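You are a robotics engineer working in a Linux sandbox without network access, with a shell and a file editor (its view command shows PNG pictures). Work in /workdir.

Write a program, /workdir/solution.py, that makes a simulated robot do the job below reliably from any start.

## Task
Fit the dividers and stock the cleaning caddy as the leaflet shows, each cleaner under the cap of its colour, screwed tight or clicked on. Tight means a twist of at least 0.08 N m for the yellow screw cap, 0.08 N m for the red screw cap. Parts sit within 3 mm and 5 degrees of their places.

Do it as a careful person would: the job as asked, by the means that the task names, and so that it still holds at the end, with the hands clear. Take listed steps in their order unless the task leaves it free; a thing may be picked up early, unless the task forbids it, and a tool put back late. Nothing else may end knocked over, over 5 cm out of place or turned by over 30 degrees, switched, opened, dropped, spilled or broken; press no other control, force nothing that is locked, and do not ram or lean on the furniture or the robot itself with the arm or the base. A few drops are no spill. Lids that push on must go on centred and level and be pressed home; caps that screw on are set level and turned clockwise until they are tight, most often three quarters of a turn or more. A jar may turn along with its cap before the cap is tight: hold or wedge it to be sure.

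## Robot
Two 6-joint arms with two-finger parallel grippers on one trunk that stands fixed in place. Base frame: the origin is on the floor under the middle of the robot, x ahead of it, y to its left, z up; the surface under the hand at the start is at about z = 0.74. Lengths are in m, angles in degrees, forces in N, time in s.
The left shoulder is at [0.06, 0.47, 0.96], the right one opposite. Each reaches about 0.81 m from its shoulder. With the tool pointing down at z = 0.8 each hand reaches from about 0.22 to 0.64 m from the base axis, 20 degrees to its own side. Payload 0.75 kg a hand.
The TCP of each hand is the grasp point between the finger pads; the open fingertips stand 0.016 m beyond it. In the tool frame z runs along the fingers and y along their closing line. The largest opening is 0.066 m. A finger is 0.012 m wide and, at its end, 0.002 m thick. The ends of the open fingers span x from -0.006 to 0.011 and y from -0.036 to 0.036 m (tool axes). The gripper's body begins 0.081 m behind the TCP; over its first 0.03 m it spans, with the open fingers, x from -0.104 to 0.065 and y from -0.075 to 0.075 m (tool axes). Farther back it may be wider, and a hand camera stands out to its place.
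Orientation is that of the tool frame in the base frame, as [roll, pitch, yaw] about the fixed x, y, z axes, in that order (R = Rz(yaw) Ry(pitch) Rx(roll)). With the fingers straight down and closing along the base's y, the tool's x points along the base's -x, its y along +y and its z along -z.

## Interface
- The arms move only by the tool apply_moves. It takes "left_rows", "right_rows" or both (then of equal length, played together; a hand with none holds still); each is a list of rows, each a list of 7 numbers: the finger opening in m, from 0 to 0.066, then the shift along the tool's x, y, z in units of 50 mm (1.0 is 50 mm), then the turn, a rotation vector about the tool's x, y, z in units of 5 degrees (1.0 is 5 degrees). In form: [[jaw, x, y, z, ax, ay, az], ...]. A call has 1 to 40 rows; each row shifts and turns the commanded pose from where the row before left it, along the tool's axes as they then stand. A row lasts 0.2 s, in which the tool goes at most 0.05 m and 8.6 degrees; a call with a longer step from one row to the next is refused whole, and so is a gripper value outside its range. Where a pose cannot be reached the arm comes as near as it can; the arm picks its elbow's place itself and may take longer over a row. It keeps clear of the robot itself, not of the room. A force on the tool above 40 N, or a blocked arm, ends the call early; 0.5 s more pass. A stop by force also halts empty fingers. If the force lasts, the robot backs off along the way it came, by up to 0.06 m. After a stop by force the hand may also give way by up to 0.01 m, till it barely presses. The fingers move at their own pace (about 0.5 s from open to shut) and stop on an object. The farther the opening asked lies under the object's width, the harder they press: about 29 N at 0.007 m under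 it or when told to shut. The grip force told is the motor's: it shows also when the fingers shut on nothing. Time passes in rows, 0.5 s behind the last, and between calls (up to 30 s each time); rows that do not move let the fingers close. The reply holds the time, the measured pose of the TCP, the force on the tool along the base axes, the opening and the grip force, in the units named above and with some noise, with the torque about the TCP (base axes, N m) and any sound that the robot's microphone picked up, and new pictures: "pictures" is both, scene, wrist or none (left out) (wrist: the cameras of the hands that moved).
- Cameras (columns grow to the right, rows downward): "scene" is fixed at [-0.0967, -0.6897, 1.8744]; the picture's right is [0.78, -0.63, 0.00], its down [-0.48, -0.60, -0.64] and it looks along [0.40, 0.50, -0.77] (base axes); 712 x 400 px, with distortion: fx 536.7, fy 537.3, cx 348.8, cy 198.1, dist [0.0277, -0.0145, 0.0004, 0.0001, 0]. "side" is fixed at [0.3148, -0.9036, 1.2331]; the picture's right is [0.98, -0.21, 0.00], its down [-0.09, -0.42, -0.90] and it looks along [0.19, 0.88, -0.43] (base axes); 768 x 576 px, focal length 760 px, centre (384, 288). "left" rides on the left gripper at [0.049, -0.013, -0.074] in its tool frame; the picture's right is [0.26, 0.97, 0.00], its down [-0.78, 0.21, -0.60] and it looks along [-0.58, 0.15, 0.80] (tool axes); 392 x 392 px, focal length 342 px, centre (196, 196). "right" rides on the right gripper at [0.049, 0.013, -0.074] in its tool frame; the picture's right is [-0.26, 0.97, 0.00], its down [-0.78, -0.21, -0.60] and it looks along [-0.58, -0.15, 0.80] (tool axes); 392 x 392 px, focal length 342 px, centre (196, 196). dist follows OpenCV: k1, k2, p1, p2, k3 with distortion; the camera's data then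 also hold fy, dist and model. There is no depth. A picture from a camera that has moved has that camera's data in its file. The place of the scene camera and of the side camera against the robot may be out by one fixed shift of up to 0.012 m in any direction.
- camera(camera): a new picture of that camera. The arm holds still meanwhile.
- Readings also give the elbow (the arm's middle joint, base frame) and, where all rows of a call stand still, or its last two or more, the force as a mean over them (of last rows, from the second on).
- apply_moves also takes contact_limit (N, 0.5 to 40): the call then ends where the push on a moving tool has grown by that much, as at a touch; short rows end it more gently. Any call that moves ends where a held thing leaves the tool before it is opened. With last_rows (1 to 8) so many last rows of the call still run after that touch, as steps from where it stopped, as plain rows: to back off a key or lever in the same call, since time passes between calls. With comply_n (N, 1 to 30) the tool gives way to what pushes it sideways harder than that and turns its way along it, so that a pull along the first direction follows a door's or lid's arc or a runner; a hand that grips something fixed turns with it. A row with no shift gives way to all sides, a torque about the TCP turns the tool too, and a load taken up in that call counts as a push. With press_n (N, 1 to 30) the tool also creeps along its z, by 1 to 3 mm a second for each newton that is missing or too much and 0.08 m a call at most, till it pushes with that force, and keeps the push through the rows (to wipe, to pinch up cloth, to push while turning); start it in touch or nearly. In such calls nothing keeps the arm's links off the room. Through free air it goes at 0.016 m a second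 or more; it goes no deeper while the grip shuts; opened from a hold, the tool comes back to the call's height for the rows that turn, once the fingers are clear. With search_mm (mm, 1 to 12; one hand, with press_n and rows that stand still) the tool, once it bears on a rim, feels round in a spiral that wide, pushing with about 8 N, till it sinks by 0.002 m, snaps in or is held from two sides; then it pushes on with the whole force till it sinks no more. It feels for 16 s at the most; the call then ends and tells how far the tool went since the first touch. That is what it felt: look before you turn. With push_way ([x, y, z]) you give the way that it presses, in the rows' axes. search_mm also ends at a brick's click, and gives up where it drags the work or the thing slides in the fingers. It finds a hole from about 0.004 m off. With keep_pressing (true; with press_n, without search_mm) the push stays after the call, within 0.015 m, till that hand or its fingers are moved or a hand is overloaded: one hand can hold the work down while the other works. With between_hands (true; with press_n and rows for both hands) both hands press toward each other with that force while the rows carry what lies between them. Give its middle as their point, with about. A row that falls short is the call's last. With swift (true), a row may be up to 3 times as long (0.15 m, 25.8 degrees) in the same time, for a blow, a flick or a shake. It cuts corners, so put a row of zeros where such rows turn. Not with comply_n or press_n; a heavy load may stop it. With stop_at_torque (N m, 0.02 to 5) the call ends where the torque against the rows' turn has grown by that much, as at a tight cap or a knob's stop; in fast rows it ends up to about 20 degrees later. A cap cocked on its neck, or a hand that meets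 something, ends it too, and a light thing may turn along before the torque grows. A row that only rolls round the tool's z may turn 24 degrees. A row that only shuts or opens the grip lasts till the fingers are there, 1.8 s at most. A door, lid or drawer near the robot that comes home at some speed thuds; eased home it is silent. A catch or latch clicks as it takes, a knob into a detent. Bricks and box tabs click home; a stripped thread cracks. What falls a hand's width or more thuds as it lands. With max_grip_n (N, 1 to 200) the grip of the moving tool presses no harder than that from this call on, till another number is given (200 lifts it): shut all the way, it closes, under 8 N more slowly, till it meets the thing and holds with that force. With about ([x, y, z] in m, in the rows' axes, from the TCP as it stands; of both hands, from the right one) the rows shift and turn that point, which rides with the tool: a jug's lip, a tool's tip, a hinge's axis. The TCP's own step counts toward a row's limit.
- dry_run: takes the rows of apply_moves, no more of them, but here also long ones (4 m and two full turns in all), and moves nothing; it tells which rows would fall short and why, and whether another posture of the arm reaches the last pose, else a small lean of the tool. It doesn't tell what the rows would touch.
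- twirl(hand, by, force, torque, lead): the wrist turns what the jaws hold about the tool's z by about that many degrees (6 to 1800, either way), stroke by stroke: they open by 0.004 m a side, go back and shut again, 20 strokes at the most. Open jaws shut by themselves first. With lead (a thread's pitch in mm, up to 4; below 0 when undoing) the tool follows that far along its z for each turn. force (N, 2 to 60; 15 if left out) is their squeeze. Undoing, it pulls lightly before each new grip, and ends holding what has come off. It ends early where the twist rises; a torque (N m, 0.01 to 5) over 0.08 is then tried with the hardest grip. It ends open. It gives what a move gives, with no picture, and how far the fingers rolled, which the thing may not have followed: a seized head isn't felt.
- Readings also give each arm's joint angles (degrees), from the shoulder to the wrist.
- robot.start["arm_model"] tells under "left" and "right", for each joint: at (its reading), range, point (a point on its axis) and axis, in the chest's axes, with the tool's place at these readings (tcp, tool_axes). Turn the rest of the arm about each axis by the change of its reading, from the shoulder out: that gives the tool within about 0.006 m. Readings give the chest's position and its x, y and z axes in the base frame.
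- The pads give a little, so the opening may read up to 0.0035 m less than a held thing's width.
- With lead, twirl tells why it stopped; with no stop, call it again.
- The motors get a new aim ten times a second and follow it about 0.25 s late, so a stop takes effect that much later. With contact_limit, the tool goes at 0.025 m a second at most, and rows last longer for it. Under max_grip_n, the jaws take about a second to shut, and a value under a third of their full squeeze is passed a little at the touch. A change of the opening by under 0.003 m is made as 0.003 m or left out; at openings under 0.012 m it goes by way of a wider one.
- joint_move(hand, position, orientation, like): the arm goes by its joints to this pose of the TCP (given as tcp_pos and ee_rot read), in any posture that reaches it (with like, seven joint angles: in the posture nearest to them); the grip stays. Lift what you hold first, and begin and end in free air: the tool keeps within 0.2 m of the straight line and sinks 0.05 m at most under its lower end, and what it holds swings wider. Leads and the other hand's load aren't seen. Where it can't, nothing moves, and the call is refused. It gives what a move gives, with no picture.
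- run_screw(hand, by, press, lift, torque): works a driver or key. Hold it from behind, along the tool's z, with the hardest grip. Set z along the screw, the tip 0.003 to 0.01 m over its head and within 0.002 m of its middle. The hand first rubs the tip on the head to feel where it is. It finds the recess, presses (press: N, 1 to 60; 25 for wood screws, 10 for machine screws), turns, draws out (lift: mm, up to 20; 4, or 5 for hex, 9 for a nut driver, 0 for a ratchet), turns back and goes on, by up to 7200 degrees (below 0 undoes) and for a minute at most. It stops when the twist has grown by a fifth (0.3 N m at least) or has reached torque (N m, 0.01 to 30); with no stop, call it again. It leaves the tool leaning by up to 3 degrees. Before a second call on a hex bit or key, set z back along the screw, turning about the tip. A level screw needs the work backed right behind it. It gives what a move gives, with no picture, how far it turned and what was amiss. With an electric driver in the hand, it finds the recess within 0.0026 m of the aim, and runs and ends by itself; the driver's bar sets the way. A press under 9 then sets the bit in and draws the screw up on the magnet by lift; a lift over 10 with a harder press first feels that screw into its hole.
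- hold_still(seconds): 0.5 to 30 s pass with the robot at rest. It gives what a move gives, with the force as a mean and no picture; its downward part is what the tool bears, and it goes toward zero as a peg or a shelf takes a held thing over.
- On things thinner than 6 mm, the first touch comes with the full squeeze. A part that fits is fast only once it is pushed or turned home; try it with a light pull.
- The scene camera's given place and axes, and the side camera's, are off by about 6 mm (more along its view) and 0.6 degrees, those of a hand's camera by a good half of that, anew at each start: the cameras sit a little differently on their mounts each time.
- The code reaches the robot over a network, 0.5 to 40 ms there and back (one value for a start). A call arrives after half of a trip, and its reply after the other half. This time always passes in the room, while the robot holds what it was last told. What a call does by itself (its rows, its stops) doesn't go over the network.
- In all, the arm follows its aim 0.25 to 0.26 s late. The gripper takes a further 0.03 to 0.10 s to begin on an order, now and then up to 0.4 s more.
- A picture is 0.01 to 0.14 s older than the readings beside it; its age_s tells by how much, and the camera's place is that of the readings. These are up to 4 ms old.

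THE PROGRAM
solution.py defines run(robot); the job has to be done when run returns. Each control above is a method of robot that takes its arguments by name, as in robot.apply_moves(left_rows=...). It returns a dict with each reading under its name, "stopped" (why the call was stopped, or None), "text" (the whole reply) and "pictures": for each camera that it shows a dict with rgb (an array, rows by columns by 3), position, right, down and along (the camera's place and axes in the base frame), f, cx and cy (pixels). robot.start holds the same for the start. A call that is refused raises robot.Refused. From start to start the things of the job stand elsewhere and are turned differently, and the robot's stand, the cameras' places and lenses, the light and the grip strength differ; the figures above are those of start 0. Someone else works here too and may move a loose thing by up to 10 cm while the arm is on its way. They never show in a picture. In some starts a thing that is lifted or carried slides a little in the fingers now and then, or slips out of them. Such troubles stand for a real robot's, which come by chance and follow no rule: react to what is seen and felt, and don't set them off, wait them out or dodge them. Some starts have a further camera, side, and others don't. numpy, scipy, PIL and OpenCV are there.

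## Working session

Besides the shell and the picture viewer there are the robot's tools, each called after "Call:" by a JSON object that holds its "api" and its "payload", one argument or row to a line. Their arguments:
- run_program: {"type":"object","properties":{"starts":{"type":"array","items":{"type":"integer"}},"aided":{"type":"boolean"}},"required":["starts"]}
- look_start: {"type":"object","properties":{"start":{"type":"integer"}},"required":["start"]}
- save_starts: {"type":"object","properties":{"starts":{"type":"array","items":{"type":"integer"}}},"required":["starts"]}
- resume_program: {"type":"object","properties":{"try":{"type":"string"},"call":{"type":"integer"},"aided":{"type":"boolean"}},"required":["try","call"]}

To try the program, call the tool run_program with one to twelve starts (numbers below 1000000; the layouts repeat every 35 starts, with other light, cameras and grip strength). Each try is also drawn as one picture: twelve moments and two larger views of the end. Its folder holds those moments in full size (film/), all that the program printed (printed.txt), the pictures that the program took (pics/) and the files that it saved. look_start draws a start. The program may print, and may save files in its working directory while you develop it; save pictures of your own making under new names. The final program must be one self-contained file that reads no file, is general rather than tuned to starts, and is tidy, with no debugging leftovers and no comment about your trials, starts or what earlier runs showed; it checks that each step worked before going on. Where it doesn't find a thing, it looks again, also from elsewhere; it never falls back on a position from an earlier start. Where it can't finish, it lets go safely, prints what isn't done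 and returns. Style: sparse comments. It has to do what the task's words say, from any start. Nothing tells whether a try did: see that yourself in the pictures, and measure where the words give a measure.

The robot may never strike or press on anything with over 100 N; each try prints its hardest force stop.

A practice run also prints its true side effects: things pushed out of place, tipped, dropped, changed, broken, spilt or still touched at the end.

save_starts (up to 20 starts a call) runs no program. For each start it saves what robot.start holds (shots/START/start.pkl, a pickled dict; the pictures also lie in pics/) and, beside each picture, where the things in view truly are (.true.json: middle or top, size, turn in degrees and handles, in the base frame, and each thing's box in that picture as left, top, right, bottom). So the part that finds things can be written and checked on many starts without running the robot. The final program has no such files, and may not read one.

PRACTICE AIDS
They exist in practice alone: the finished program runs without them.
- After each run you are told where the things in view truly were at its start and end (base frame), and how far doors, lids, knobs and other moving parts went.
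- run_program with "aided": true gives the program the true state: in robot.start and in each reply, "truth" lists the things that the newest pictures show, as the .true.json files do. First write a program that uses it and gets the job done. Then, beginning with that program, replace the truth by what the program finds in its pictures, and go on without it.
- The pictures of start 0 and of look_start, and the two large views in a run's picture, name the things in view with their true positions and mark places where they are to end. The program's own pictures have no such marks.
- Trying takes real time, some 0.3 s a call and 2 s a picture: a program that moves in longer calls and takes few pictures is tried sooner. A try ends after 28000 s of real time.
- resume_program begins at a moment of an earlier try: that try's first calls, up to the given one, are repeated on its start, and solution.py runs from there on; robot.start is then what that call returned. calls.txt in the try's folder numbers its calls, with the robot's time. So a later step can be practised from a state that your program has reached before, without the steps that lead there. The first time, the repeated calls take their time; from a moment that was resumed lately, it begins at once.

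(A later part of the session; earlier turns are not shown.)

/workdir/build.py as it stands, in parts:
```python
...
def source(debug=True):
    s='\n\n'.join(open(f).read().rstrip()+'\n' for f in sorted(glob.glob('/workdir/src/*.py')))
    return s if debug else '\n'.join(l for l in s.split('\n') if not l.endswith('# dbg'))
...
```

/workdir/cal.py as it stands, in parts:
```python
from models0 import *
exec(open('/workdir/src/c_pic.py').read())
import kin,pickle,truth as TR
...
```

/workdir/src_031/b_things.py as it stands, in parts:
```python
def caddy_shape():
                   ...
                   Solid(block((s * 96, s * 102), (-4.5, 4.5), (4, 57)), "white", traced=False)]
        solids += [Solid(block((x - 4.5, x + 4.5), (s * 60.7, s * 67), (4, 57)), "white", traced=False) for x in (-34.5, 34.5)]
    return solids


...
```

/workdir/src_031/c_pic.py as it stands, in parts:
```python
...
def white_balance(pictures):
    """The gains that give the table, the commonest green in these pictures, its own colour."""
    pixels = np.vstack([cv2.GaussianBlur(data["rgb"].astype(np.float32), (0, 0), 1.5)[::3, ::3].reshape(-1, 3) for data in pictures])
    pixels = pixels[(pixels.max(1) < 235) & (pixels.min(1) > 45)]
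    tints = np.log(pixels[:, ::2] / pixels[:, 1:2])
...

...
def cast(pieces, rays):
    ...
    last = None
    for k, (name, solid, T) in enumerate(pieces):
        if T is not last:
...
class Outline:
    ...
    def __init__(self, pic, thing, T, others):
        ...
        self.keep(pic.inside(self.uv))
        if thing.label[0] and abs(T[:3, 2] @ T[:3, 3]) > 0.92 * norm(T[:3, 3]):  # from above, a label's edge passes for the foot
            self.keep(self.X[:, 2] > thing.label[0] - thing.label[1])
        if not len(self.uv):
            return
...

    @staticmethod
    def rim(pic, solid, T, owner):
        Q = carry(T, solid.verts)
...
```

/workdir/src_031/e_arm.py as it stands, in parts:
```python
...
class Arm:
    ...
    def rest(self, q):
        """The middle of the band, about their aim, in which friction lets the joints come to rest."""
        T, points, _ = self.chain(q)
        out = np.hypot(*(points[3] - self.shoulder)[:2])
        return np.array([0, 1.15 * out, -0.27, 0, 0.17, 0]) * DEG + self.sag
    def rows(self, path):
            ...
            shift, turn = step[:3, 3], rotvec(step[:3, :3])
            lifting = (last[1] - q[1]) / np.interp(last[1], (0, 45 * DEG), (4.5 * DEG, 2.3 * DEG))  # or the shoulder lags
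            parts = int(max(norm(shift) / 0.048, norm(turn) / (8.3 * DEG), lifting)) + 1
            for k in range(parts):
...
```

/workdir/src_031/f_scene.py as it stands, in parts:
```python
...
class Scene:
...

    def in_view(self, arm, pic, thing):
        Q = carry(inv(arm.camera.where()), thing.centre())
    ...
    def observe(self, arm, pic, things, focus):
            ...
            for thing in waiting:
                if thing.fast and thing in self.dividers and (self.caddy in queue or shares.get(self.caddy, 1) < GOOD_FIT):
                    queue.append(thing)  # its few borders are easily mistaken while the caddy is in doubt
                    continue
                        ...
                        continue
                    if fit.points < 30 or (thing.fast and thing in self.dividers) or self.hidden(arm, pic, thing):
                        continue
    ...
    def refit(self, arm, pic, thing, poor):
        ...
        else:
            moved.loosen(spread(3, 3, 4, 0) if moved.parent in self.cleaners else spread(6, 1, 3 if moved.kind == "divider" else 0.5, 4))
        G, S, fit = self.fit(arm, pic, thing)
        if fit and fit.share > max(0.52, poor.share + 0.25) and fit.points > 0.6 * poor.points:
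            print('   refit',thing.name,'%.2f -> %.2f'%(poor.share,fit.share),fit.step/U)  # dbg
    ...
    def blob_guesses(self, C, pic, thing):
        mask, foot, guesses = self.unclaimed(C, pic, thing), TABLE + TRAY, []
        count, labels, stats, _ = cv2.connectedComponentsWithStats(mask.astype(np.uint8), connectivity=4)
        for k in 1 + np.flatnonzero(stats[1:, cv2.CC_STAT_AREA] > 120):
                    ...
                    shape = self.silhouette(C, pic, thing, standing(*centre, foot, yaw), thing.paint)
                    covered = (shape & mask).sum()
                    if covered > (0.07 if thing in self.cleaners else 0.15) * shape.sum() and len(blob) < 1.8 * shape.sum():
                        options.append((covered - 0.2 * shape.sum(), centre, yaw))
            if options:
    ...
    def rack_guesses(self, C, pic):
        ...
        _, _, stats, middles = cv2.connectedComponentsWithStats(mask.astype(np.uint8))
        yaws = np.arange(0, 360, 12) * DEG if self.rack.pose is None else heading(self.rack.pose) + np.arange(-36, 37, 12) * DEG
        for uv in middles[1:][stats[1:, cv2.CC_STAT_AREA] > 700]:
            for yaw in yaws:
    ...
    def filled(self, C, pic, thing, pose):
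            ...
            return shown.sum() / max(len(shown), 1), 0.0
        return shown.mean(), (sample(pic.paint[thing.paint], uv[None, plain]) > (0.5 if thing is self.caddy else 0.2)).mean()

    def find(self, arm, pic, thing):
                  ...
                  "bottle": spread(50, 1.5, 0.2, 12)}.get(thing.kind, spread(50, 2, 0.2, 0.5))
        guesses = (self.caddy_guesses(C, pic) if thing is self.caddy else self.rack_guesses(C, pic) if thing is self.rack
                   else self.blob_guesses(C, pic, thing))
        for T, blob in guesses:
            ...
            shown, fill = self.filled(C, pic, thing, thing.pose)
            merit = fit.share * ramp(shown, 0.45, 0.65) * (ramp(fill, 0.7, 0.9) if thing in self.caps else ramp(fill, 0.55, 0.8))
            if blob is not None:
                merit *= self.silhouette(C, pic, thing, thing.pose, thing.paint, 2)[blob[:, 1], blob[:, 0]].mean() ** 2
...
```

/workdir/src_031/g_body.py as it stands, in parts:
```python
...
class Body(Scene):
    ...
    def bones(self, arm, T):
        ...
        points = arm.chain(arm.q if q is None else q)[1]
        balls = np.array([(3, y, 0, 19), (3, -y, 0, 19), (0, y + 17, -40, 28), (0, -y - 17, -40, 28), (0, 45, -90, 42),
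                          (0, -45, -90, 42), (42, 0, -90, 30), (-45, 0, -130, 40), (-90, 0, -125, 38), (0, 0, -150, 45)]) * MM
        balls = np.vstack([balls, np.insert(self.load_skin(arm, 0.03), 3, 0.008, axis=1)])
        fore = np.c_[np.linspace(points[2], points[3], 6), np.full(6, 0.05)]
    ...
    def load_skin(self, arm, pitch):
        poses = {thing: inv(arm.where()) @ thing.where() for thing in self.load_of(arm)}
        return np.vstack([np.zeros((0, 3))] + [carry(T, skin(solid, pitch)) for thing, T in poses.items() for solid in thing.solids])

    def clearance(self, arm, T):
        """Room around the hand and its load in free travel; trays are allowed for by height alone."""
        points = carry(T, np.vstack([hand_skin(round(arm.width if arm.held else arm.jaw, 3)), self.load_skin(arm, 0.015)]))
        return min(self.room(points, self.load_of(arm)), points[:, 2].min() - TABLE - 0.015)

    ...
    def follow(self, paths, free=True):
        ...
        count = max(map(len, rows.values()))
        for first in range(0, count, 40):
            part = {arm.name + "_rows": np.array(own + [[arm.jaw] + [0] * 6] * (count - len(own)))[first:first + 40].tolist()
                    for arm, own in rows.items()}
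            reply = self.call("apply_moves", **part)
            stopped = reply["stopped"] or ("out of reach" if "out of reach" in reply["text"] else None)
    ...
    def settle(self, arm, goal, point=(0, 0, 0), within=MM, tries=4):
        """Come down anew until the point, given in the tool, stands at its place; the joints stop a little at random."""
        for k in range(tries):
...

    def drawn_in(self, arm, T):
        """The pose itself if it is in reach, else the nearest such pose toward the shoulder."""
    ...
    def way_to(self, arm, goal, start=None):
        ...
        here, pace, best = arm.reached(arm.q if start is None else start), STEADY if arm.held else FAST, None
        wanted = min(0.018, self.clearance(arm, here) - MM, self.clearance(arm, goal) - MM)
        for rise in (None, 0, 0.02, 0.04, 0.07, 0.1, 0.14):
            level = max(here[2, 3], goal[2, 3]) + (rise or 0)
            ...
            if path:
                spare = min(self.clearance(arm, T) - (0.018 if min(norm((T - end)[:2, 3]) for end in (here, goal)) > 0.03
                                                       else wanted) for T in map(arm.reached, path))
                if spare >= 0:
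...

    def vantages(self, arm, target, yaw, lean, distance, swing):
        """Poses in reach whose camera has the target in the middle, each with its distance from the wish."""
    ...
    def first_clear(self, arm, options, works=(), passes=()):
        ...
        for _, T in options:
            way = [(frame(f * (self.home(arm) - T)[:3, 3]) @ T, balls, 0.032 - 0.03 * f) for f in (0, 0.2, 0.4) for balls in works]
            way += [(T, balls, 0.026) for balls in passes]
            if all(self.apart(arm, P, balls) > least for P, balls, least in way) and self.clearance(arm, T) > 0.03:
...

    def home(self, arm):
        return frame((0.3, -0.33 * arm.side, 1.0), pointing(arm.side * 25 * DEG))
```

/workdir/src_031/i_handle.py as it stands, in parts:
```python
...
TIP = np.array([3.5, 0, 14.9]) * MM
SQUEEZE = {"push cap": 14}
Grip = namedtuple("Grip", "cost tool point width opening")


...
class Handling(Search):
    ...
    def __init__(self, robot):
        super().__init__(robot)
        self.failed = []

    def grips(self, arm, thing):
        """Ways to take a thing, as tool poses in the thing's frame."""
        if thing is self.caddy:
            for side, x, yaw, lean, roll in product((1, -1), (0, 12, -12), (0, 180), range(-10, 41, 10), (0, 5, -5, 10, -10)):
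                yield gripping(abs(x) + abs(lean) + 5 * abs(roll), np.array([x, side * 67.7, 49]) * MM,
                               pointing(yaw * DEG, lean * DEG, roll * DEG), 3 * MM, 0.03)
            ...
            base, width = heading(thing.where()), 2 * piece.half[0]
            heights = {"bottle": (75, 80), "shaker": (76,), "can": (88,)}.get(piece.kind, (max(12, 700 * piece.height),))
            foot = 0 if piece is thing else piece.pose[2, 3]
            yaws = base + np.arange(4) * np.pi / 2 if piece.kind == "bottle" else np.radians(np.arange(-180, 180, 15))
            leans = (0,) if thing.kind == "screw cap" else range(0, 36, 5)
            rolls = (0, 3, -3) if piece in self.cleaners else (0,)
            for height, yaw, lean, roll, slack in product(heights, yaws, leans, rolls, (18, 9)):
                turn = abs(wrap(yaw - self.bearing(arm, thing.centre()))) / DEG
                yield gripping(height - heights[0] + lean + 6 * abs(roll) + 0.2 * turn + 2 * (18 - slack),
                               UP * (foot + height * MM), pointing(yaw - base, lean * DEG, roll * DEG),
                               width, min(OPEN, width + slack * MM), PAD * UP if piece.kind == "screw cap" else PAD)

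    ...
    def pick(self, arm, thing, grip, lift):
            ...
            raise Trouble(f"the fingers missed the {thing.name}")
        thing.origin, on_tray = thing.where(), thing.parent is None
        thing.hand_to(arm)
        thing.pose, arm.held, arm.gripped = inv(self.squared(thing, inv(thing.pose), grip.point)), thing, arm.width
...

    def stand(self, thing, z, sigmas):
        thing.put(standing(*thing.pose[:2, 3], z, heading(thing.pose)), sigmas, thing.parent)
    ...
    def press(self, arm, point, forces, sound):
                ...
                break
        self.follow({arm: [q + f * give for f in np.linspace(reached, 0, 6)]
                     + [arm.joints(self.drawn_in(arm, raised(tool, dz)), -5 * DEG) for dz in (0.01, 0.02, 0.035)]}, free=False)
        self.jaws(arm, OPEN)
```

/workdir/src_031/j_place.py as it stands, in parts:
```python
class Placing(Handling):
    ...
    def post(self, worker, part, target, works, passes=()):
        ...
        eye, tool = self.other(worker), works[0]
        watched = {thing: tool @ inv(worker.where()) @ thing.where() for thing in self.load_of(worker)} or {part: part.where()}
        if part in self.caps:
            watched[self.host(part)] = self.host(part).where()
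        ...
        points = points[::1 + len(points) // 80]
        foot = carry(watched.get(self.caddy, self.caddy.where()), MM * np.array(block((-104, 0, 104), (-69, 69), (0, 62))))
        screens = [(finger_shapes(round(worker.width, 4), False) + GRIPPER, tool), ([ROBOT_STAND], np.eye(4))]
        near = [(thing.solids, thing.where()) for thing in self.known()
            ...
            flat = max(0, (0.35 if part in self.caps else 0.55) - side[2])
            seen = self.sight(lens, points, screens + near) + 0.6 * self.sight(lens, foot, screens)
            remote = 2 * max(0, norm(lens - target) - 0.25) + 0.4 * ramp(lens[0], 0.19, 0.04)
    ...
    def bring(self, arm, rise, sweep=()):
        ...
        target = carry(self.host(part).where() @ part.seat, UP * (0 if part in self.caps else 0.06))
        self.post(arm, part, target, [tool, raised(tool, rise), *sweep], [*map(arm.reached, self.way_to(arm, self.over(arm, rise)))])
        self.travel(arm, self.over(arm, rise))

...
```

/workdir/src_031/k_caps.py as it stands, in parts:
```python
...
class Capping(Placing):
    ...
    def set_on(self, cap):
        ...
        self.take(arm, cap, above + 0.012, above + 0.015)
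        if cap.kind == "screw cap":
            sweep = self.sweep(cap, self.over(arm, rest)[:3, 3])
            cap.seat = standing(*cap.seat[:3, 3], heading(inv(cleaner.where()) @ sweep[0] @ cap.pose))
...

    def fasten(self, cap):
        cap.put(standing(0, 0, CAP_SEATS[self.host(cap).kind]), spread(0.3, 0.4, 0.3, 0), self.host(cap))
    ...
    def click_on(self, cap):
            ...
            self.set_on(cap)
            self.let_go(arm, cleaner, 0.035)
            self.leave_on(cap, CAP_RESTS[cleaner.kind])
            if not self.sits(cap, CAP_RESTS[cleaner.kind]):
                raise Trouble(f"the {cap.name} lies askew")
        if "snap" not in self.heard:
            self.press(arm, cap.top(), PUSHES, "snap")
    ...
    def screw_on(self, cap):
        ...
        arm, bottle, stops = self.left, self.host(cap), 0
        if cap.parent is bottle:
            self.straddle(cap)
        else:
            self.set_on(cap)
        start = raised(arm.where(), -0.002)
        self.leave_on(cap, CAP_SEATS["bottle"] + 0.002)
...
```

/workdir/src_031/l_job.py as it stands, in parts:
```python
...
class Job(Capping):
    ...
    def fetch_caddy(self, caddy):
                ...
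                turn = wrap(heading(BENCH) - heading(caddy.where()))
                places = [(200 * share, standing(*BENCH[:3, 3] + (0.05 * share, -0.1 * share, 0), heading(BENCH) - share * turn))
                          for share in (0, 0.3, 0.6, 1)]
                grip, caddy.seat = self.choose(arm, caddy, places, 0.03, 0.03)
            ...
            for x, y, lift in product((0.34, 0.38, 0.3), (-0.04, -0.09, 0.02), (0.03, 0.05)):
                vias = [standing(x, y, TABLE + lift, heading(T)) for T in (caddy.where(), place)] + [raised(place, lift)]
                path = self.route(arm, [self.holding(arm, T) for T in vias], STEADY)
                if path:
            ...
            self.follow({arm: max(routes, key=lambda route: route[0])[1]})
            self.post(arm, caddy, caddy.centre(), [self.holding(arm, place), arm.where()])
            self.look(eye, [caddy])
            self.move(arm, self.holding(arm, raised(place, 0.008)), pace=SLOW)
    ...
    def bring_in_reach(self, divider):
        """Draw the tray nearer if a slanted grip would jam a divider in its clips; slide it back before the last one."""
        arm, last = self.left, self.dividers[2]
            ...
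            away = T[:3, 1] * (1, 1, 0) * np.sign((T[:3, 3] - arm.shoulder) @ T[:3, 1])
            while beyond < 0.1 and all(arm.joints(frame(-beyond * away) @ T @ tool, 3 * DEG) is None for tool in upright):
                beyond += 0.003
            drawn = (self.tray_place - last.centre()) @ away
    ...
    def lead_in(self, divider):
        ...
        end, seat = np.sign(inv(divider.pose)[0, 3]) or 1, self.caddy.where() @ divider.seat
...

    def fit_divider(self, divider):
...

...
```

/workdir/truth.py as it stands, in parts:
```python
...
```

```bash
cd /workdir && cat ed.py && cat > /tmp/e1.py <<'E'
import sys;sys.path.insert(0,'/workdir')
from ed import sub
sub('b_things.py','''        solids += [Solid(block((x - 4.5, x + 4.5), (s * 60.7, s * 67), (4, 57)), "white", traced=False) for x in (-34.5, 34.5)]''',
'''        solids += [Solid(block(xs, (s * 60.7, s * 67), (4, 57)), "white", traced=False) for xs in ((-39, -30), (30, 39))]''')
sub('c_pic.py','''    pixels = np.vstack([cv2.GaussianBlur(data["rgb"].astype(np.float32), (0, 0), 1.5)[::3, ::3].reshape(-1, 3) for data in pictures])
''','''    smooth = [cv2.GaussianBlur(data["rgb"].astype(np.float32), (0, 0), 1.5) for data in pictures]
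    pixels = np.vstack([img[::3, ::3].reshape(-1, 3) for img in smooth])
''')
sub('c_pic.py','for k, (name, solid, T) in enumerate(pieces):','for k, (_, solid, T) in enumerate(pieces):')
sub('c_pic.py','''        if thing.label[0] and abs(T[:3, 2] @ T[:3, 3]) > 0.92 * norm(T[:3, 3]):  # from above, a label's edge passes for the foot
''','''        # from above, a label's edge passes for the foot
        if thing.label[0] and abs(T[:3, 2] @ T[:3, 3]) > 0.92 * norm(T[:3, 3]):
''')
sub('e_arm.py','        T, points, _ = self.chain(q)\n        out = np.hypot(*(points[3] - self.shoulder)[:2])','        out = np.hypot(*(self.chain(q)[1][3] - self.shoulder)[:2])')
sub('e_arm.py','''            lifting = (last[1] - q[1]) / np.interp(last[1], (0, 45 * DEG), (4.5 * DEG, 2.3 * DEG))  # or the shoulder lags
''','''            # the shoulder lags if it has to lift a stretched arm fast
            lifting = (last[1] - q[1]) / np.interp(last[1], (0, 45 * DEG), (4.5 * DEG, 2.3 * DEG))
''')
sub('f_scene.py','    def in_view(self, arm, pic, thing):','    @staticmethod\n    def in_view(arm, pic, thing):')
sub('f_scene.py','''                if thing.fast and thing in self.dividers and (self.caddy in queue or shares.get(self.caddy, 1) < GOOD_FIT):
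''','''                fitted = thing.fast and thing in self.dividers
                if fitted and (self.caddy in queue or shares.get(self.caddy, 1) < GOOD_FIT):
''')
sub('f_scene.py','if fit.points < 30 or (thing.fast and thing in self.dividers) or','if fit.points < 30 or fitted or')
sub('f_scene.py','''        else:
            moved.loosen(spread(3, 3, 4, 0) if moved.parent in self.cleaners else spread(6, 1, 3 if moved.kind == "divider" else 0.5, 4))
''','''        elif moved.parent in self.cleaners:
            moved.loosen(spread(3, 3, 4, 0))
        else:
            moved.loosen(spread(6, 1, 3 if moved.kind == "divider" else 0.5, 4))
''')
sub('f_scene.py','count, labels, stats, _ =','_, labels, stats, _ =')
sub('f_scene.py','''                    covered = (shape & mask).sum()
                    if covered > (0.07 if thing in self.cleaners else 0.15) * shape.sum() and len(blob) < 1.8 * shape.sum():
                        options.append((covered - 0.2 * shape.sum(), centre, yaw))''','''                    covered, area = (shape & mask).sum(), shape.sum()
                    if covered > (0.07 if thing in self.cleaners else 0.15) * area and len(blob) < 1.8 * area:
                        options.append((covered - 0.2 * area, centre, yaw))''')
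sub('f_scene.py','''        yaws = np.arange(0, 360, 12) * DEG if self.rack.pose is None else heading(self.rack.pose) + np.arange(-36, 37, 12) * DEG
''','''        last = self.rack.pose
        yaws = np.arange(0, 360, 12) * DEG if last is None else heading(last) + np.arange(-36, 37, 12) * DEG
''')
sub('f_scene.py','''        return shown.mean(), (sample(pic.paint[thing.paint], uv[None, plain]) > (0.5 if thing is self.caddy else 0.2)).mean()
''','''        painted = sample(pic.paint[thing.paint], uv[None, plain]) > (0.5 if thing is self.caddy else 0.2)
        return shown.mean(), painted.mean()
''')
sub('f_scene.py','''        guesses = (self.caddy_guesses(C, pic) if thing is self.caddy else self.rack_guesses(C, pic) if thing is self.rack
                   else self.blob_guesses(C, pic, thing))''','''        guesses = (self.caddy_guesses(C, pic) if thing is self.caddy
                   else self.rack_guesses(C, pic) if thing is self.rack else self.blob_guesses(C, pic, thing))''')
sub('f_scene.py','''            merit = fit.share * ramp(shown, 0.45, 0.65) * (ramp(fill, 0.7, 0.9) if thing in self.caps else ramp(fill, 0.55, 0.8))
''','''            fill = ramp(fill, 0.7, 0.9) if thing in self.caps else ramp(fill, 0.55, 0.8)
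            merit = fit.share * ramp(shown, 0.45, 0.65) * fill
''')
sub('g_body.py','''        balls = np.array([(3, y, 0, 19), (3, -y, 0, 19), (0, y + 17, -40, 28), (0, -y - 17, -40, 28), (0, 45, -90, 42),
                          (0, -45, -90, 42), (42, 0, -90, 30), (-45, 0, -130, 40), (-90, 0, -125, 38), (0, 0, -150, 45)]) * MM''',
'''        balls = np.array([(3, y, 0, 19), (3, -y, 0, 19), (0, y + 17, -40, 28), (0, -y - 17, -40, 28),
                          (0, 45, -90, 42), (0, -45, -90, 42), (42, 0, -90, 30),
                          (-45, 0, -130, 40), (-90, 0, -125, 38), (0, 0, -150, 45)]) * MM''')
sub('g_body.py','''        return np.vstack([np.zeros((0, 3))] + [carry(T, skin(solid, pitch)) for thing, T in poses.items() for solid in thing.solids])
''','''        points = [carry(T, skin(solid, pitch)) for thing, T in poses.items() for solid in thing.solids]
        return np.vstack([np.zeros((0, 3))] + points)
''')
sub('g_body.py','''        points = carry(T, np.vstack([hand_skin(round(arm.width if arm.held else arm.jaw, 3)), self.load_skin(arm, 0.015)]))
''','''        hand = hand_skin(round(arm.width if arm.held else arm.jaw, 3))
        points = carry(T, np.vstack([hand, self.load_skin(arm, 0.015)]))
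''')
sub('g_body.py','''        for first in range(0, count, 40):
            part = {arm.name + "_rows": np.array(own + [[arm.jaw] + [0] * 6] * (count - len(own)))[first:first + 40].tolist()
                    for arm, own in rows.items()}
''','''        rows = {arm: np.array(own + [[arm.jaw] + [0] * 6] * (count - len(own))) for arm, own in rows.items()}
        for first in range(0, count, 40):
            part = {arm.name + "_rows": own[first:first + 40].tolist() for arm, own in rows.items()}
''')
sub('g_body.py','"""Come down anew until the point, given in the tool, stands at its place; the joints stop a little at random."""','"""Come down anew until this point of the tool is at its place; the joints stop a little at random."""')
sub('g_body.py','''        wanted = min(0.018, self.clearance(arm, here) - MM, self.clearance(arm, goal) - MM)
''','''        at_ends = min(0.018, self.clearance(arm, here) - MM, self.clearance(arm, goal) - MM)

        def wanted(T):
            return 0.018 if min(norm((T - end)[:2, 3]) for end in (here, goal)) > 0.03 else at_ends

''')
sub('g_body.py','''                spare = min(self.clearance(arm, T) - (0.018 if min(norm((T - end)[:2, 3]) for end in (here, goal)) > 0.03
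                                                       else wanted) for T in map(arm.reached, path))''','''                spare = min(self.clearance(arm, T) - wanted(T) for T in map(arm.reached, path))''')
sub('g_body.py','''            way = [(frame(f * (self.home(arm) - T)[:3, 3]) @ T, balls, 0.032 - 0.03 * f) for f in (0, 0.2, 0.4) for balls in works]
''','''            homeward = (self.home(arm) - T)[:3, 3]
            way = [(frame(f * homeward) @ T, balls, 0.032 - 0.03 * f) for f in (0, 0.2, 0.4) for balls in works]
''')
sub('g_body.py','    def drawn_in(self, arm, T):','    @staticmethod\n    def drawn_in(arm, T):')
sub('g_body.py','    def vantages(self, arm, target,','    @staticmethod\n    def vantages(arm, target,')
sub('g_body.py','    def home(self, arm):','    @staticmethod\n    def home(arm):')
sub('i_handle.py','    def stand(self, thing, z, sigmas):','    @staticmethod\n    def stand(thing, z, sigmas):')
sub('i_handle.py','''            for side, x, yaw, lean, roll in product((1, -1), (0, 12, -12), (0, 180), range(-10, 41, 10), (0, 5, -5, 10, -10)):
''','''            spots, rolls = (0, 12, -12), (0, 5, -5, 10, -10)
            for side, x, yaw, lean, roll in product((1, -1), spots, (0, 180), range(-10, 41, 10), rolls):
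''')
sub('i_handle.py','''            heights = {"bottle": (75, 80), "shaker": (76,), "can": (88,)}.get(piece.kind, (max(12, 700 * piece.height),))
''','''            heights = GRIP_HEIGHTS.get(piece.kind, (max(12, 700 * piece.height),))
''')
sub('i_handle.py','SQUEEZE = {"push cap": 14}\n','SQUEEZE = {"push cap": 14}\nGRIP_HEIGHTS = {"bottle": (75, 80), "shaker": (76,), "can": (88,)}\n')
sub('i_handle.py','''            leans = (0,) if thing.kind == "screw cap" else range(0, 36, 5)
            rolls = (0, 3, -3) if piece in self.cleaners else (0,)
            for height, yaw, lean, roll, slack in product(heights, yaws, leans, rolls, (18, 9)):
                turn = abs(wrap(yaw - self.bearing(arm, thing.centre()))) / DEG
                yield gripping(height - heights[0] + lean + 6 * abs(roll) + 0.2 * turn + 2 * (18 - slack),
''','''            rolls = (0, 3, -3) if piece in self.cleaners else (0,)
            for height, yaw, lean, roll, slack in product(heights, yaws, range(0, 36, 5), rolls, (18, 9)):
                turn = abs(wrap(yaw - self.bearing(arm, thing.centre()))) / DEG
                regrip = 100 if lean and thing.kind == "screw cap" else 0
                yield gripping(height - heights[0] + lean + regrip + 6 * abs(roll) + 0.2 * turn + 2 * (18 - slack),
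''')
sub('i_handle.py','''        self.follow({arm: [q + f * give for f in np.linspace(reached, 0, 6)]
                     + [arm.joints(self.drawn_in(arm, raised(tool, dz)), -5 * DEG) for dz in (0.01, 0.02, 0.035)]}, free=False)
''','''        way_up = [arm.joints(self.drawn_in(arm, raised(tool, dz)), -5 * DEG) for dz in (0.01, 0.02, 0.035)]
        self.follow({arm: [q + f * give for f in np.linspace(reached, 0, 6)] + way_up}, free=False)
''')
sub('j_place.py','''        watched = {thing: tool @ inv(worker.where()) @ thing.where() for thing in self.load_of(worker)} or {part: part.where()}
''','''        shift = tool @ inv(worker.where())
        watched = {thing: shift @ thing.where() for thing in self.load_of(worker)} or {part: part.where()}
''')
sub('j_place.py','''        foot = carry(watched.get(self.caddy, self.caddy.where()), MM * np.array(block((-104, 0, 104), (-69, 69), (0, 62))))
''','''        walls = MM * np.array(block((-104, 0, 104), (-69, 69), (0, 62)))
        walls = carry(watched.get(self.caddy, self.caddy.where()), walls)
''')
sub('j_place.py','self.sight(lens, foot, screens)','self.sight(lens, walls, screens)')
sub('j_place.py','''        self.post(arm, part, target, [tool, raised(tool, rise), *sweep], [*map(arm.reached, self.way_to(arm, self.over(arm, rise)))])
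''','''        way = [arm.reached(q) for q in self.way_to(arm, self.over(arm, rise))]
        self.post(arm, part, target, [tool, raised(tool, rise), *sweep], way)
''')
sub('l_job.py','''                places = [(200 * share, standing(*BENCH[:3, 3] + (0.05 * share, -0.1 * share, 0), heading(BENCH) - share * turn))
                          for share in (0, 0.3, 0.6, 1)]''','''                places = [(200 * f, standing(*BENCH[:3, 3] + (0.05 * f, -0.1 * f, 0), heading(BENCH) - f * turn))
                          for f in (0, 0.3, 0.6, 1)]''')
sub('l_job.py','''                vias = [standing(x, y, TABLE + lift, heading(T)) for T in (caddy.where(), place)] + [raised(place, lift)]
                path = self.route(arm, [self.holding(arm, T) for T in vias], STEADY)''','''                vias = [standing(x, y, TABLE + lift, heading(T)) for T in (caddy.where(), place)]
                path = self.route(arm, [self.holding(arm, T) for T in vias + [raised(place, lift)]], STEADY)''')
sub('l_job.py','"""Draw the tray nearer if a slanted grip would jam a divider in its clips; slide it back before the last one."""','"""Draw the tray nearer if a slanted grip would jam a divider in its clips; slide it back for the last."""')
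sub('l_job.py','''            while beyond < 0.1 and all(arm.joints(frame(-beyond * away) @ T @ tool, 3 * DEG) is None for tool in upright):
''','''            while beyond < 0.1 and all(arm.joints(frame(-beyond * away) @ T @ G, 3 * DEG) is None for G in upright):
''')
sub('l_job.py','''        return [self.holding(self.left, seat @ frame((end * along * MM, 0, height * MM), about(1, end * dip * MM / divider.half[0])))
                for height, along, dip in ((72, -3.5, 6), (58, -3.5, 6), (58, 2, 6), (47, 2.5, 3))]
''','''        poses = [frame((end * along, 0, height), about(1, end * dip / divider.half[0]))
                 for height, along, dip in MM * np.array([(72, -3.5, 6), (58, -3.5, 6), (58, 2, 6), (47, 2.5, 3)])]
        return [self.holding(self.left, seat @ pose) for pose in poses]
''')
sub('l_job.py','''                lead -= np.clip(0.4 * self.off_cell(cleaner)[:3] @ self.caddy.where()[:3, :3], -1.5 * MM, 1.5 * MM) * (1, 1, 0)
''','''                miss = self.off_cell(cleaner)[:3] @ self.caddy.where()[:3, :3] * (1, 1, 0)
                lead -= np.clip(0.4 * miss, -1.5 * MM, 1.5 * MM)
''')
sub('l_job.py','''                down = arm.where()[:3, :3].T @ -UP * 0.1
                self.call("apply_moves", **{arm.name + "_rows": [[arm.jaw, *down.tolist(), 0, 0, 0]] * 40}, contact_limit=15)
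''','''                down = [arm.jaw, *(arm.where()[:3, :3].T @ -UP * 0.1).tolist(), 0, 0, 0]
                self.call("apply_moves", **{arm.name + "_rows": [down] * 40}, contact_limit=15)
''')
# recoveries
sub('l_job.py','''            self.post(arm, caddy, caddy.centre(), [self.holding(arm, place), arm.where()])
''','''            if eye.held is None:
                self.post(arm, caddy, caddy.centre(), [self.holding(arm, place), arm.where()])
''')
sub('l_job.py','''                self.seek(self.hand_for(lost), lost)

    def attempt''','''                self.seek(self.hand_for(lost), lost)
        if thing is not self.caddy and not self.at_bench(4) and not any(map(self.in_cell, self.cleaners)):
            if self.right.held in self.cleaners:
                self.put_back(self.right)
            self.fetch_caddy(self.caddy)

    def attempt''')
sub('l_job.py','            except Trouble as trouble:\n                print(f"trouble','            except (Trouble, np.linalg.LinAlgError) as trouble:\n                print(f"trouble')
sub('k_caps.py','''        if cap.kind == "screw cap":
            sweep = self.sweep''','''        if cap.kind == "screw cap" and not self.slanted:
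            sweep = self.sweep''')
sub('k_caps.py','''        if cap.parent is bottle:
            self.straddle(cap)
        else:
            self.set_on(cap)
''','''        if cap.parent is not bottle:
            self.set_on(cap)
            if self.slanted:
                self.lay_down(cap)
        if cap.parent is bottle:
            self.straddle(cap)
''')
sub('k_caps.py','''            self.let_go(arm, cleaner, 0.035)
            self.leave_on(cap, CAP_RESTS[cleaner.kind])
            if not self.sits(cap, CAP_RESTS[cleaner.kind]):
                raise Trouble(f"the {cap.name} lies askew")
''','''            self.lay_down(cap)
''')
sub('k_caps.py','''    def fasten(self, cap):''','''    def lay_down(self, cap):
        rest = CAP_RESTS[self.host(cap).kind]
        self.let_go(self.left, self.host(cap), 0.035)
        self.leave_on(cap, rest)
        if not self.sits(cap, rest):
            raise Trouble(f"the {cap.name} lies askew")

    def fasten(self, cap):''')
sub('i_handle.py','        self.failed = []\n\n    def grips','        self.failed, self.slanted = [], False\n\n    def grips')
sub('i_handle.py','''        thing.origin, on_tray = thing.where(), thing.parent is None
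''','''        thing.origin, self.slanted, on_tray = thing.where(), tilt(grip.tool) > DEG, thing.parent is None
''')
E
python3 /tmp/e1.py && python3 build.py && python3 lint.py
```

```text
def sub(f,a,b,n=1):
    s=open('/workdir/src/'+f).read(); assert s.count(a)==n,(f,a,s.count(a)); open('/workdir/src/'+f,'w').write(s.replace(a,b))
2117 lines
undefined refusal 1037
undefined trouble 2055
long 135 121 solids += [Solid(block(xs, (s * 60.7, s * 67), (4, 57)), "white", trac
```

```bash
cd /workdir && python3 - <<'E'
from ed import sub
sub('b_things.py','''        solids += [Solid(block(xs, (s * 60.7, s * 67), (4, 57)), "white", traced=False) for xs in ((-39, -30), (30, 39))]''',
'''        for xs in ((-39, -30), (30, 39)):
            solids.append(Solid(block(xs, (s * 60.7, s * 67), (4, 57)), "white", traced=False))''')
E
cat > x4.py <<'E'
# tests of the recoveries: the program's own belief is falsified
_attempt,_take,_grips=Job.attempt,Job.take,Job.grips
SHIFT={('fetch_caddy','caddy'):(0.03,-0.08,20),('stock','blue can'):(-0.07,0.05,0),('stock','green shaker'):(-0.03,-0.02,0),('stock','red bottle'):(-0.02,0.09,35),
       ('click_on','green cap'):(0.06,0.06,0),('screw_on','yellow cap'):(-0.025,0.02,0)}
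def attempt(s,step,thing):
    out=sys.stdout
    if step.__name__=='prepare': sys.stdout=open('quiet.txt','w')
    d=SHIFT.get((step.__name__,thing.name))
    if d: thing.pose=nudge(thing.pose,np.array([d[0],d[1],0,0,0,d[2]*DEG]));print('TEST belief shifted',thing.name,d)
    ok=_attempt(s,step,thing);sys.stdout=out
    print('===',step.__name__,thing.name,ok,'call',s.robot.n,'t',[r['t'] for _,_,r in s.robot.L if 't' in r][-1])
    return ok
DONE=[]
def take(s,arm,part,lift,rise):
    _take(s,arm,part,lift,rise)
    if part is s.dividers[1] and not DONE:
        DONE.append(1);keep,old=BENCH.copy(),s.caddy.pose
        BENCH[:]=standing(0.35,-0.055,TABLE,-70*DEG);s.fetch_caddy(s.caddy);BENCH[:]=keep
        s.caddy.put(old,spread(1,0.2,0.1,0.5));print('TEST caddy moved');s.travel(s.right,s.home(s.right))
def grips(s,arm,thing):
    return [g for g in _grips(s,arm,thing) if thing.name!='red cap' or tilt(g.tool)>18*DEG]
Job.attempt,Job.take,Job.grips=attempt,take,grips
def run(robot):
    instrument(Job);job=Job(Logged(robot))
    try:
        undone=job.work();judge(job);print('UNDONE',undone)
    finally: dump(job)
E
python3 build.py && python3 lint.py; (python3 dry.py 8 11 & python3 dry.py 13 20; wait)
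```

```text
2118 lines
undefined refusal 1038
undefined trouble 2056
8 [] rows 2373 shots 164 52s []
     stock purple shaker ARM left follow travel post 11
11 [] rows 2629 shots 171 63s []
     stock purple shaker ARM left follow travel post 10
13 [] rows 2446 shots 164 60s []
     stock purple shaker ARM left follow travel post 10
20 [] rows 2539 shots 170 60s []
     stock purple shaker ARM left follow travel post 10
```

```bash
cd /workdir && grep NEAR v/dry8.txt; cat > /tmp/t.py <<'E'
import sys;sys.path.insert(0,'/workdir')
from lib import *
y=33
balls=np.array([(3, y, 0, 19), (3, -y, 0, 19), (0, y + 17, -40, 28), (0, -y - 17, -40, 28),(0, 45, -90, 42), (0, -45, -90, 42), (42, 0, -90, 30),(-45, 0, -130, 40), (-90, 0, -125, 38), (0, 0, -150, 45),(0,0,-200,50)])*MM
for s in finger_shapes(0.066,False)+GRIPPER:
    P=skin(s);d=(np.linalg.norm(P[:,None]-balls[:,:3],axis=2)-balls[:,3]).min(1);print(np.round(s.verts.min(0)/MM),np.round(s.verts.max(0)/MM),round(d.max()/MM),P[d.argmax()]/MM)
E
python3 /tmp/t.py
```

```text
NEAR stock purple shaker left 3 11 11 balls 27 [  0.36   0.21   0.93] [  0.27   0.03   0.90]
NEAR stock purple shaker left 4 11 13 balls 26 [  0.37   0.20   0.94] [  0.27   0.03   0.90]
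[-23.00  33.00 -45.00] [ 20.00  61.00  15.00] 2 [ 13.71  46.95 -11.72]
[-23.00 -61.00 -45.00] [ 20.00 -33.00  15.00] 2 [ 13.71 -46.95 -11.72]
[-25.00  38.00 -66.00] [ 25.00  69.00 -45.00] 6 [-25.00  69.00 -53.40]
[-25.00 -69.00 -66.00] [ 25.00 -38.00 -45.00] 6 [-25.00 -69.00 -53.40]
[-25.00 -75.00 -115.00] [ 25.00  75.00 -78.00] 10 [-25.00  -0.00 -80.06]
[ 25.00 -25.00 -102.00] [ 68.00  25.00 -80.00] 8 [ 68.00 -25.00 -102.00]
[-115.00 -22.00 -160.00] [-25.00  22.00 -100.00] 10 [-115.00 -22.00 -160.00]
[-30.00 -35.00 -230.00] [ 30.00  35.00 -115.00] 5 [ 30.00 -35.00 -130.33]
```

```bash
cd /workdir && rm -rf src_032 && cp -r src src_032 && python3 build.py devrun.py x4.py
```

```text
2225 lines
```

Call:
{"api": "run_program", "payload": {
  "starts": [48],
  "aided": true
}}

```text
start 48: the program ran to its end; ended at 1307 s after 839 calls; force stops 0; side effects: none; picture: runs/032_start48/film.png
truly, at the start (base frame, m): cleaning caddy middle [0.543, -0.077, 0.771], turned -177.0 degrees; long divider middle [0.668, 0.17, 0.772], turned -90.0 degrees; short divider middle [0.628, 0.17, 0.772], turned -90.0 degrees; short divider middle [0.588, 0.17, 0.772], turned -90.0 degrees; yellow bottle middle [0.485, -0.454, 0.8], turned -91.0 degrees; blue can middle [0.488, -0.294, 0.807], turned -91.0 degrees; orange can middle [0.582, -0.376, 0.807], turned -91.0 degrees; green shaker middle [0.581, -0.456, 0.792], turned -91.0 degrees; purple shaker middle [0.584, -0.296, 0.792], turned -91.0 degrees; red bottle middle [0.486, -0.374, 0.8], turned -91.0 degrees; yellow screw cap middle [0.448, 0.17, 0.753], turned -90.0 degrees; blue spray cap middle [0.526, 0.092, 0.76], turned -90.0 degrees; orange spray cap middle [0.463, 0.34, 0.756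], turned 36.0 degrees; green shaker lid middle [0.526, 0.17, 0.751], turned -90.0 degrees; purple shaker lid middle [0.448, 0.092, 0.751], turned -90.0 degrees; red screw cap middle [0.526, 0.248, 0.753], turned -90.0 degrees
truly, at the end (base frame, m): cleaning caddy middle [0.299, 0.035, 0.771], turned -91.0 degrees; long divider middle [0.299, 0.035, 0.772], turned -91.0 degrees; short divider middle [0.299, 0.001, 0.772], turned 179.0 degrees; short divider middle [0.299, 0.07, 0.772], turned 179.0 degrees; yellow bottle middle [0.334, 0.104, 0.8], turned -92.0 degrees; blue can middle [0.332, 0.035, 0.807], turned -91.0 degrees; orange can middle [0.331, -0.035, 0.807], turned -93.0 degrees; green shaker middle [0.266, 0.106, 0.792], turned -92.0 degrees; purple shaker middle [0.265, 0.037, 0.792], turned -94.0 degrees; red bottle middle [0.263, -0.035, 0.8], turned -91.0 degrees; yellow screw cap middle [0.334, 0.104, 0.852], turned -42.0 degrees; blue spray cap middle [0.332, 0.035, 0.86], turned -89.0 degrees; orange spray cap middle [0.331, -0.035, 0.86], turned 84.0 degrees; green shaker lid middle [0.266, 0.106, 0.838], turned -75.0 degrees; purple shaker lid middle [0.265, 0.037, 0.838], turned -90.0 degrees; red screw cap middle [0.263, -0.035, 0.852], turned -90.0 degrees
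 green_cap:0.95 blue_cap:0.90 purple_cap:0.94 orange_cap:0.74 red_cap:1.00 yellow_bot:0.74 red_bottle:0.79 caddy:0.79 blue_can:1.00
[830] 1297s 9  l [0.2976, 0.3339, 1.0065] w0.0657 g0.0 F[3.3, -0.5, 1.1]  
[831] 1299s 5  r [0.2802, -0.0699, 0.9725] w0.0658 g0.1 F[-2.0, -3.4, -0.3]  
   [832] right sees orange_cap:0.89 blue_cap:0.98 purple_cap:0.94 yellow_cap:1.00 green_cap:0.97 red_bottle:0.96 yellow_bot:0.70 caddy:0.73 orange_can:0.88 blue_can:0.78 purple_sha:0.67 long_divid:0.74
[833] 1302s 9  r [0.2135, -0.0018, 0.9728] w0.0658 g0.0 F[-0.7, -2.1, 0.2]  
   [834] right sees purple_cap:1.00 orange_cap:1.00 blue_cap:0.94 green_cap:1.00 yellow_cap:1.00 red_bottle:0.87 yellow_bot:1.00 orange_can:0.82 caddy:0.56 long_divid:0.78 short_divi:0.74
   END off yellow bottle [  0.10  -0.03   0.37   0.03  -0.18  -0.79]
   END off blue can [ -0.99   0.70  -0.05  -0.01  -0.12  -0.00]
   END off orange can [ -1.75  -0.40   0.01  -0.46   0.10   0.00]
   END off green shaker [  0.37   0.95  -0.13   0.01  -0.12  -0.00]
   END off purple shaker [ -0.32   1.46   0.01  -0.01  -0.08  -0.00]
   END off red bottle [ -0.85  -0.87   0.53   0.10   0.07   0.05]
=== inspect caddy True call 834 t 1301.5
[835] 1303s 1  l [0.3005, 0.3317, 1.0029] w0.0657 g0.1 F[-2.8, 1.0, -0.2]  
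[836] 1307s 17  r [0.3014, -0.3308, 1.0051] w0.0658 g0.1 F[2.6, 1.6, 1.4]  
JUDGE caddy [0.299, 0.035, 0.771] -91.0 est [  0.30   0.04   0.77] -91.03398459892463
JUDGE  long divider       [  0.00   0.00  32.00] yaw 0 tilt 0 foot 4
JUDGE  short divider      [ 33.99   0.59  32.00] yaw -90 tilt 0 foot 4
JUDGE  short divider      [-34.99  -0.61  32.00] yaw -90 tilt 0 foot 4
JUDGE  yellow bottle      [-69.60  33.79  60.00] yaw -1 tilt 0 foot 4
JUDGE  blue can           [ -0.58  32.99  67.00] yaw 0 tilt 0 foot 4
JUDGE  orange can         [ 69.43  33.22  67.00] yaw -2 tilt 0 foot 4
JUDGE  green shaker       [-70.41 -34.23  52.00] yaw -1 tilt 0 foot 4
JUDGE  purple shaker      [ -1.41 -34.03  52.00] yaw -3 tilt 0 foot 4
JUDGE  red bottle         [ 70.62 -34.77  60.00] yaw 0 tilt 0 foot 4
JUDGE  yellow screw cap   [-69.60  33.79 112.00] yaw 49 tilt 0 foot 102
JUDGE  blue spray cap     [ -0.58  32.99 120.00] yaw 2 tilt 0 foot 104
JUDGE  orange spray cap   [ 69.43  33.22 120.00] yaw 175 tilt 0 foot 104
JUDGE  green shaker lid   [-70.41 -34.23  98.00] yaw 16 tilt 0 foot 90
JUDGE  purple shaker lid  [ -1.41 -34.03  98.00] yaw 1 tilt 0 foot 90
JUDGE  red screw cap      [ 70.62 -34.77 112.00] yaw 1 tilt 0 foot 102
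UNDONE []
```

```bash
cd /workdir; grep -E "^===|trouble|slipped|refit|stopped|TEST|^grip.*(cap|divider)" runs/032_start48/printed.txt | cut -c1-150; python3 t35.py | grep 032
```

```text
=== prepare caddy True call 12 t 8.5
TEST belief shifted caddy (0.03, -0.08, 20)
trouble: the caddy is not where it was
=== fetch_caddy caddy True call 45 t 74.7
grip long divider [ 70.00   0.00  45.00] cost 38 [166.01  20.00  85.67]
   refit long divider 0.50 -> 0.93 [  5.76   1.52   1.26  -1.77   2.95   4.93]
   refit long divider 0.55 -> 0.91 [  2.48  -3.74  -3.97   3.70   2.63   3.48]
=== fit_divider long divider True call 76 t 117.2
grip short divider 1 [ 18.00   0.00  45.00] cost 14 [177.15  19.89  89.46]
TEST caddy moved
trouble: the caddy is not seen where it should be
=== fit_divider short divider 1 True call 159 t 246.8
grip short divider 2 [ 18.00   0.00  45.00] cost 2 [179.79  -0.06 -89.08]
=== fit_divider short divider 2 True call 187 t 285.0
=== stock yellow bottle True call 215 t 325.6
TEST belief shifted blue can (-0.07, 0.05, 0)
trouble: the blue can is not where it was
=== stock blue can True call 258 t 378.5
   refit caddy 0.51 -> 0.81 [ -0.24   0.26   1.98  -0.23   0.35   0.84]
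=== stock orange can True call 291 t 421.5
TEST belief shifted green shaker (-0.03, -0.02, 0)
trouble: the green shaker is not where it was
   refit green shaker 0.07 -> 0.94 [ 26.45  20.80   8.84   0.14  -0.23   0.02]
=== stock green shaker True call 337 t 491.3
=== stock purple shaker True call 365 t 532.3
TEST belief shifted red bottle (-0.02, 0.09, 35)
trouble: the red bottle is not where it was
   refit caddy 0.42 -> 0.68 [  0.45  -0.79  -0.49  -0.53   1.14  -0.08]
=== stock red bottle True call 404 t 587.6
TEST belief shifted yellow cap (-0.025, 0.02, 0)
grip yellow cap [  0.00   0.00  13.30] cost 4 [-179.84   0.13 120.00]
   refit yellow cap 0.00 -> 0.90 [  3.41  25.23  18.90  -0.10   0.92  -0.79]
=== screw_on yellow cap True call 460 t 756.2
=== centre yellow bottle True call 501 t 802.0
grip blue cap [  0.00   0.00  22.26] cost 6 [179.78   4.87 134.98]
=== click_on blue cap True call 535 t 842.2
=== centre blue can True call 535 t 842.2
grip orange cap [  0.00   0.00  22.26] cost 1 [179.70  -0.07 165.00]
=== click_on orange cap True call 569 t 888.2
=== centre orange can True call 569 t 888.2
TEST belief shifted green cap (0.06, 0.06, 0)
grip green cap [  0.00   0.00  12.00] cost 1 [179.65   0.10 150.00]
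trouble: the green cap is not where it was
grip green cap [  0.00   0.00  12.00] cost 8 [180.00  -0.01 105.00]
=== click_on green cap True call 619 t 945.0
=== centre green shaker True call 671 t 990.3
grip purple cap [  0.00   0.00  12.00] cost 3 [179.92  -0.12 150.00]
trouble: the purple cap does not sit level on the purple shaker
   refit caddy 0.36 -> 0.63 [  1.02  -0.47  -0.35   0.16   0.05  -0.14]
=== click_on purple cap True call 728 t 1055.8
=== centre purple shaker True call 750 t 1089.4
grip red cap [  0.00   0.00  13.30] cost 124 [-179.76  20.01 135.08]
=== screw_on red cap True call 809 t 1268.2
=== centre red bottle True call 825 t 1287.5
=== inspect caddy True call 834 t 1301.5
runs/032_start48 840 11760
```

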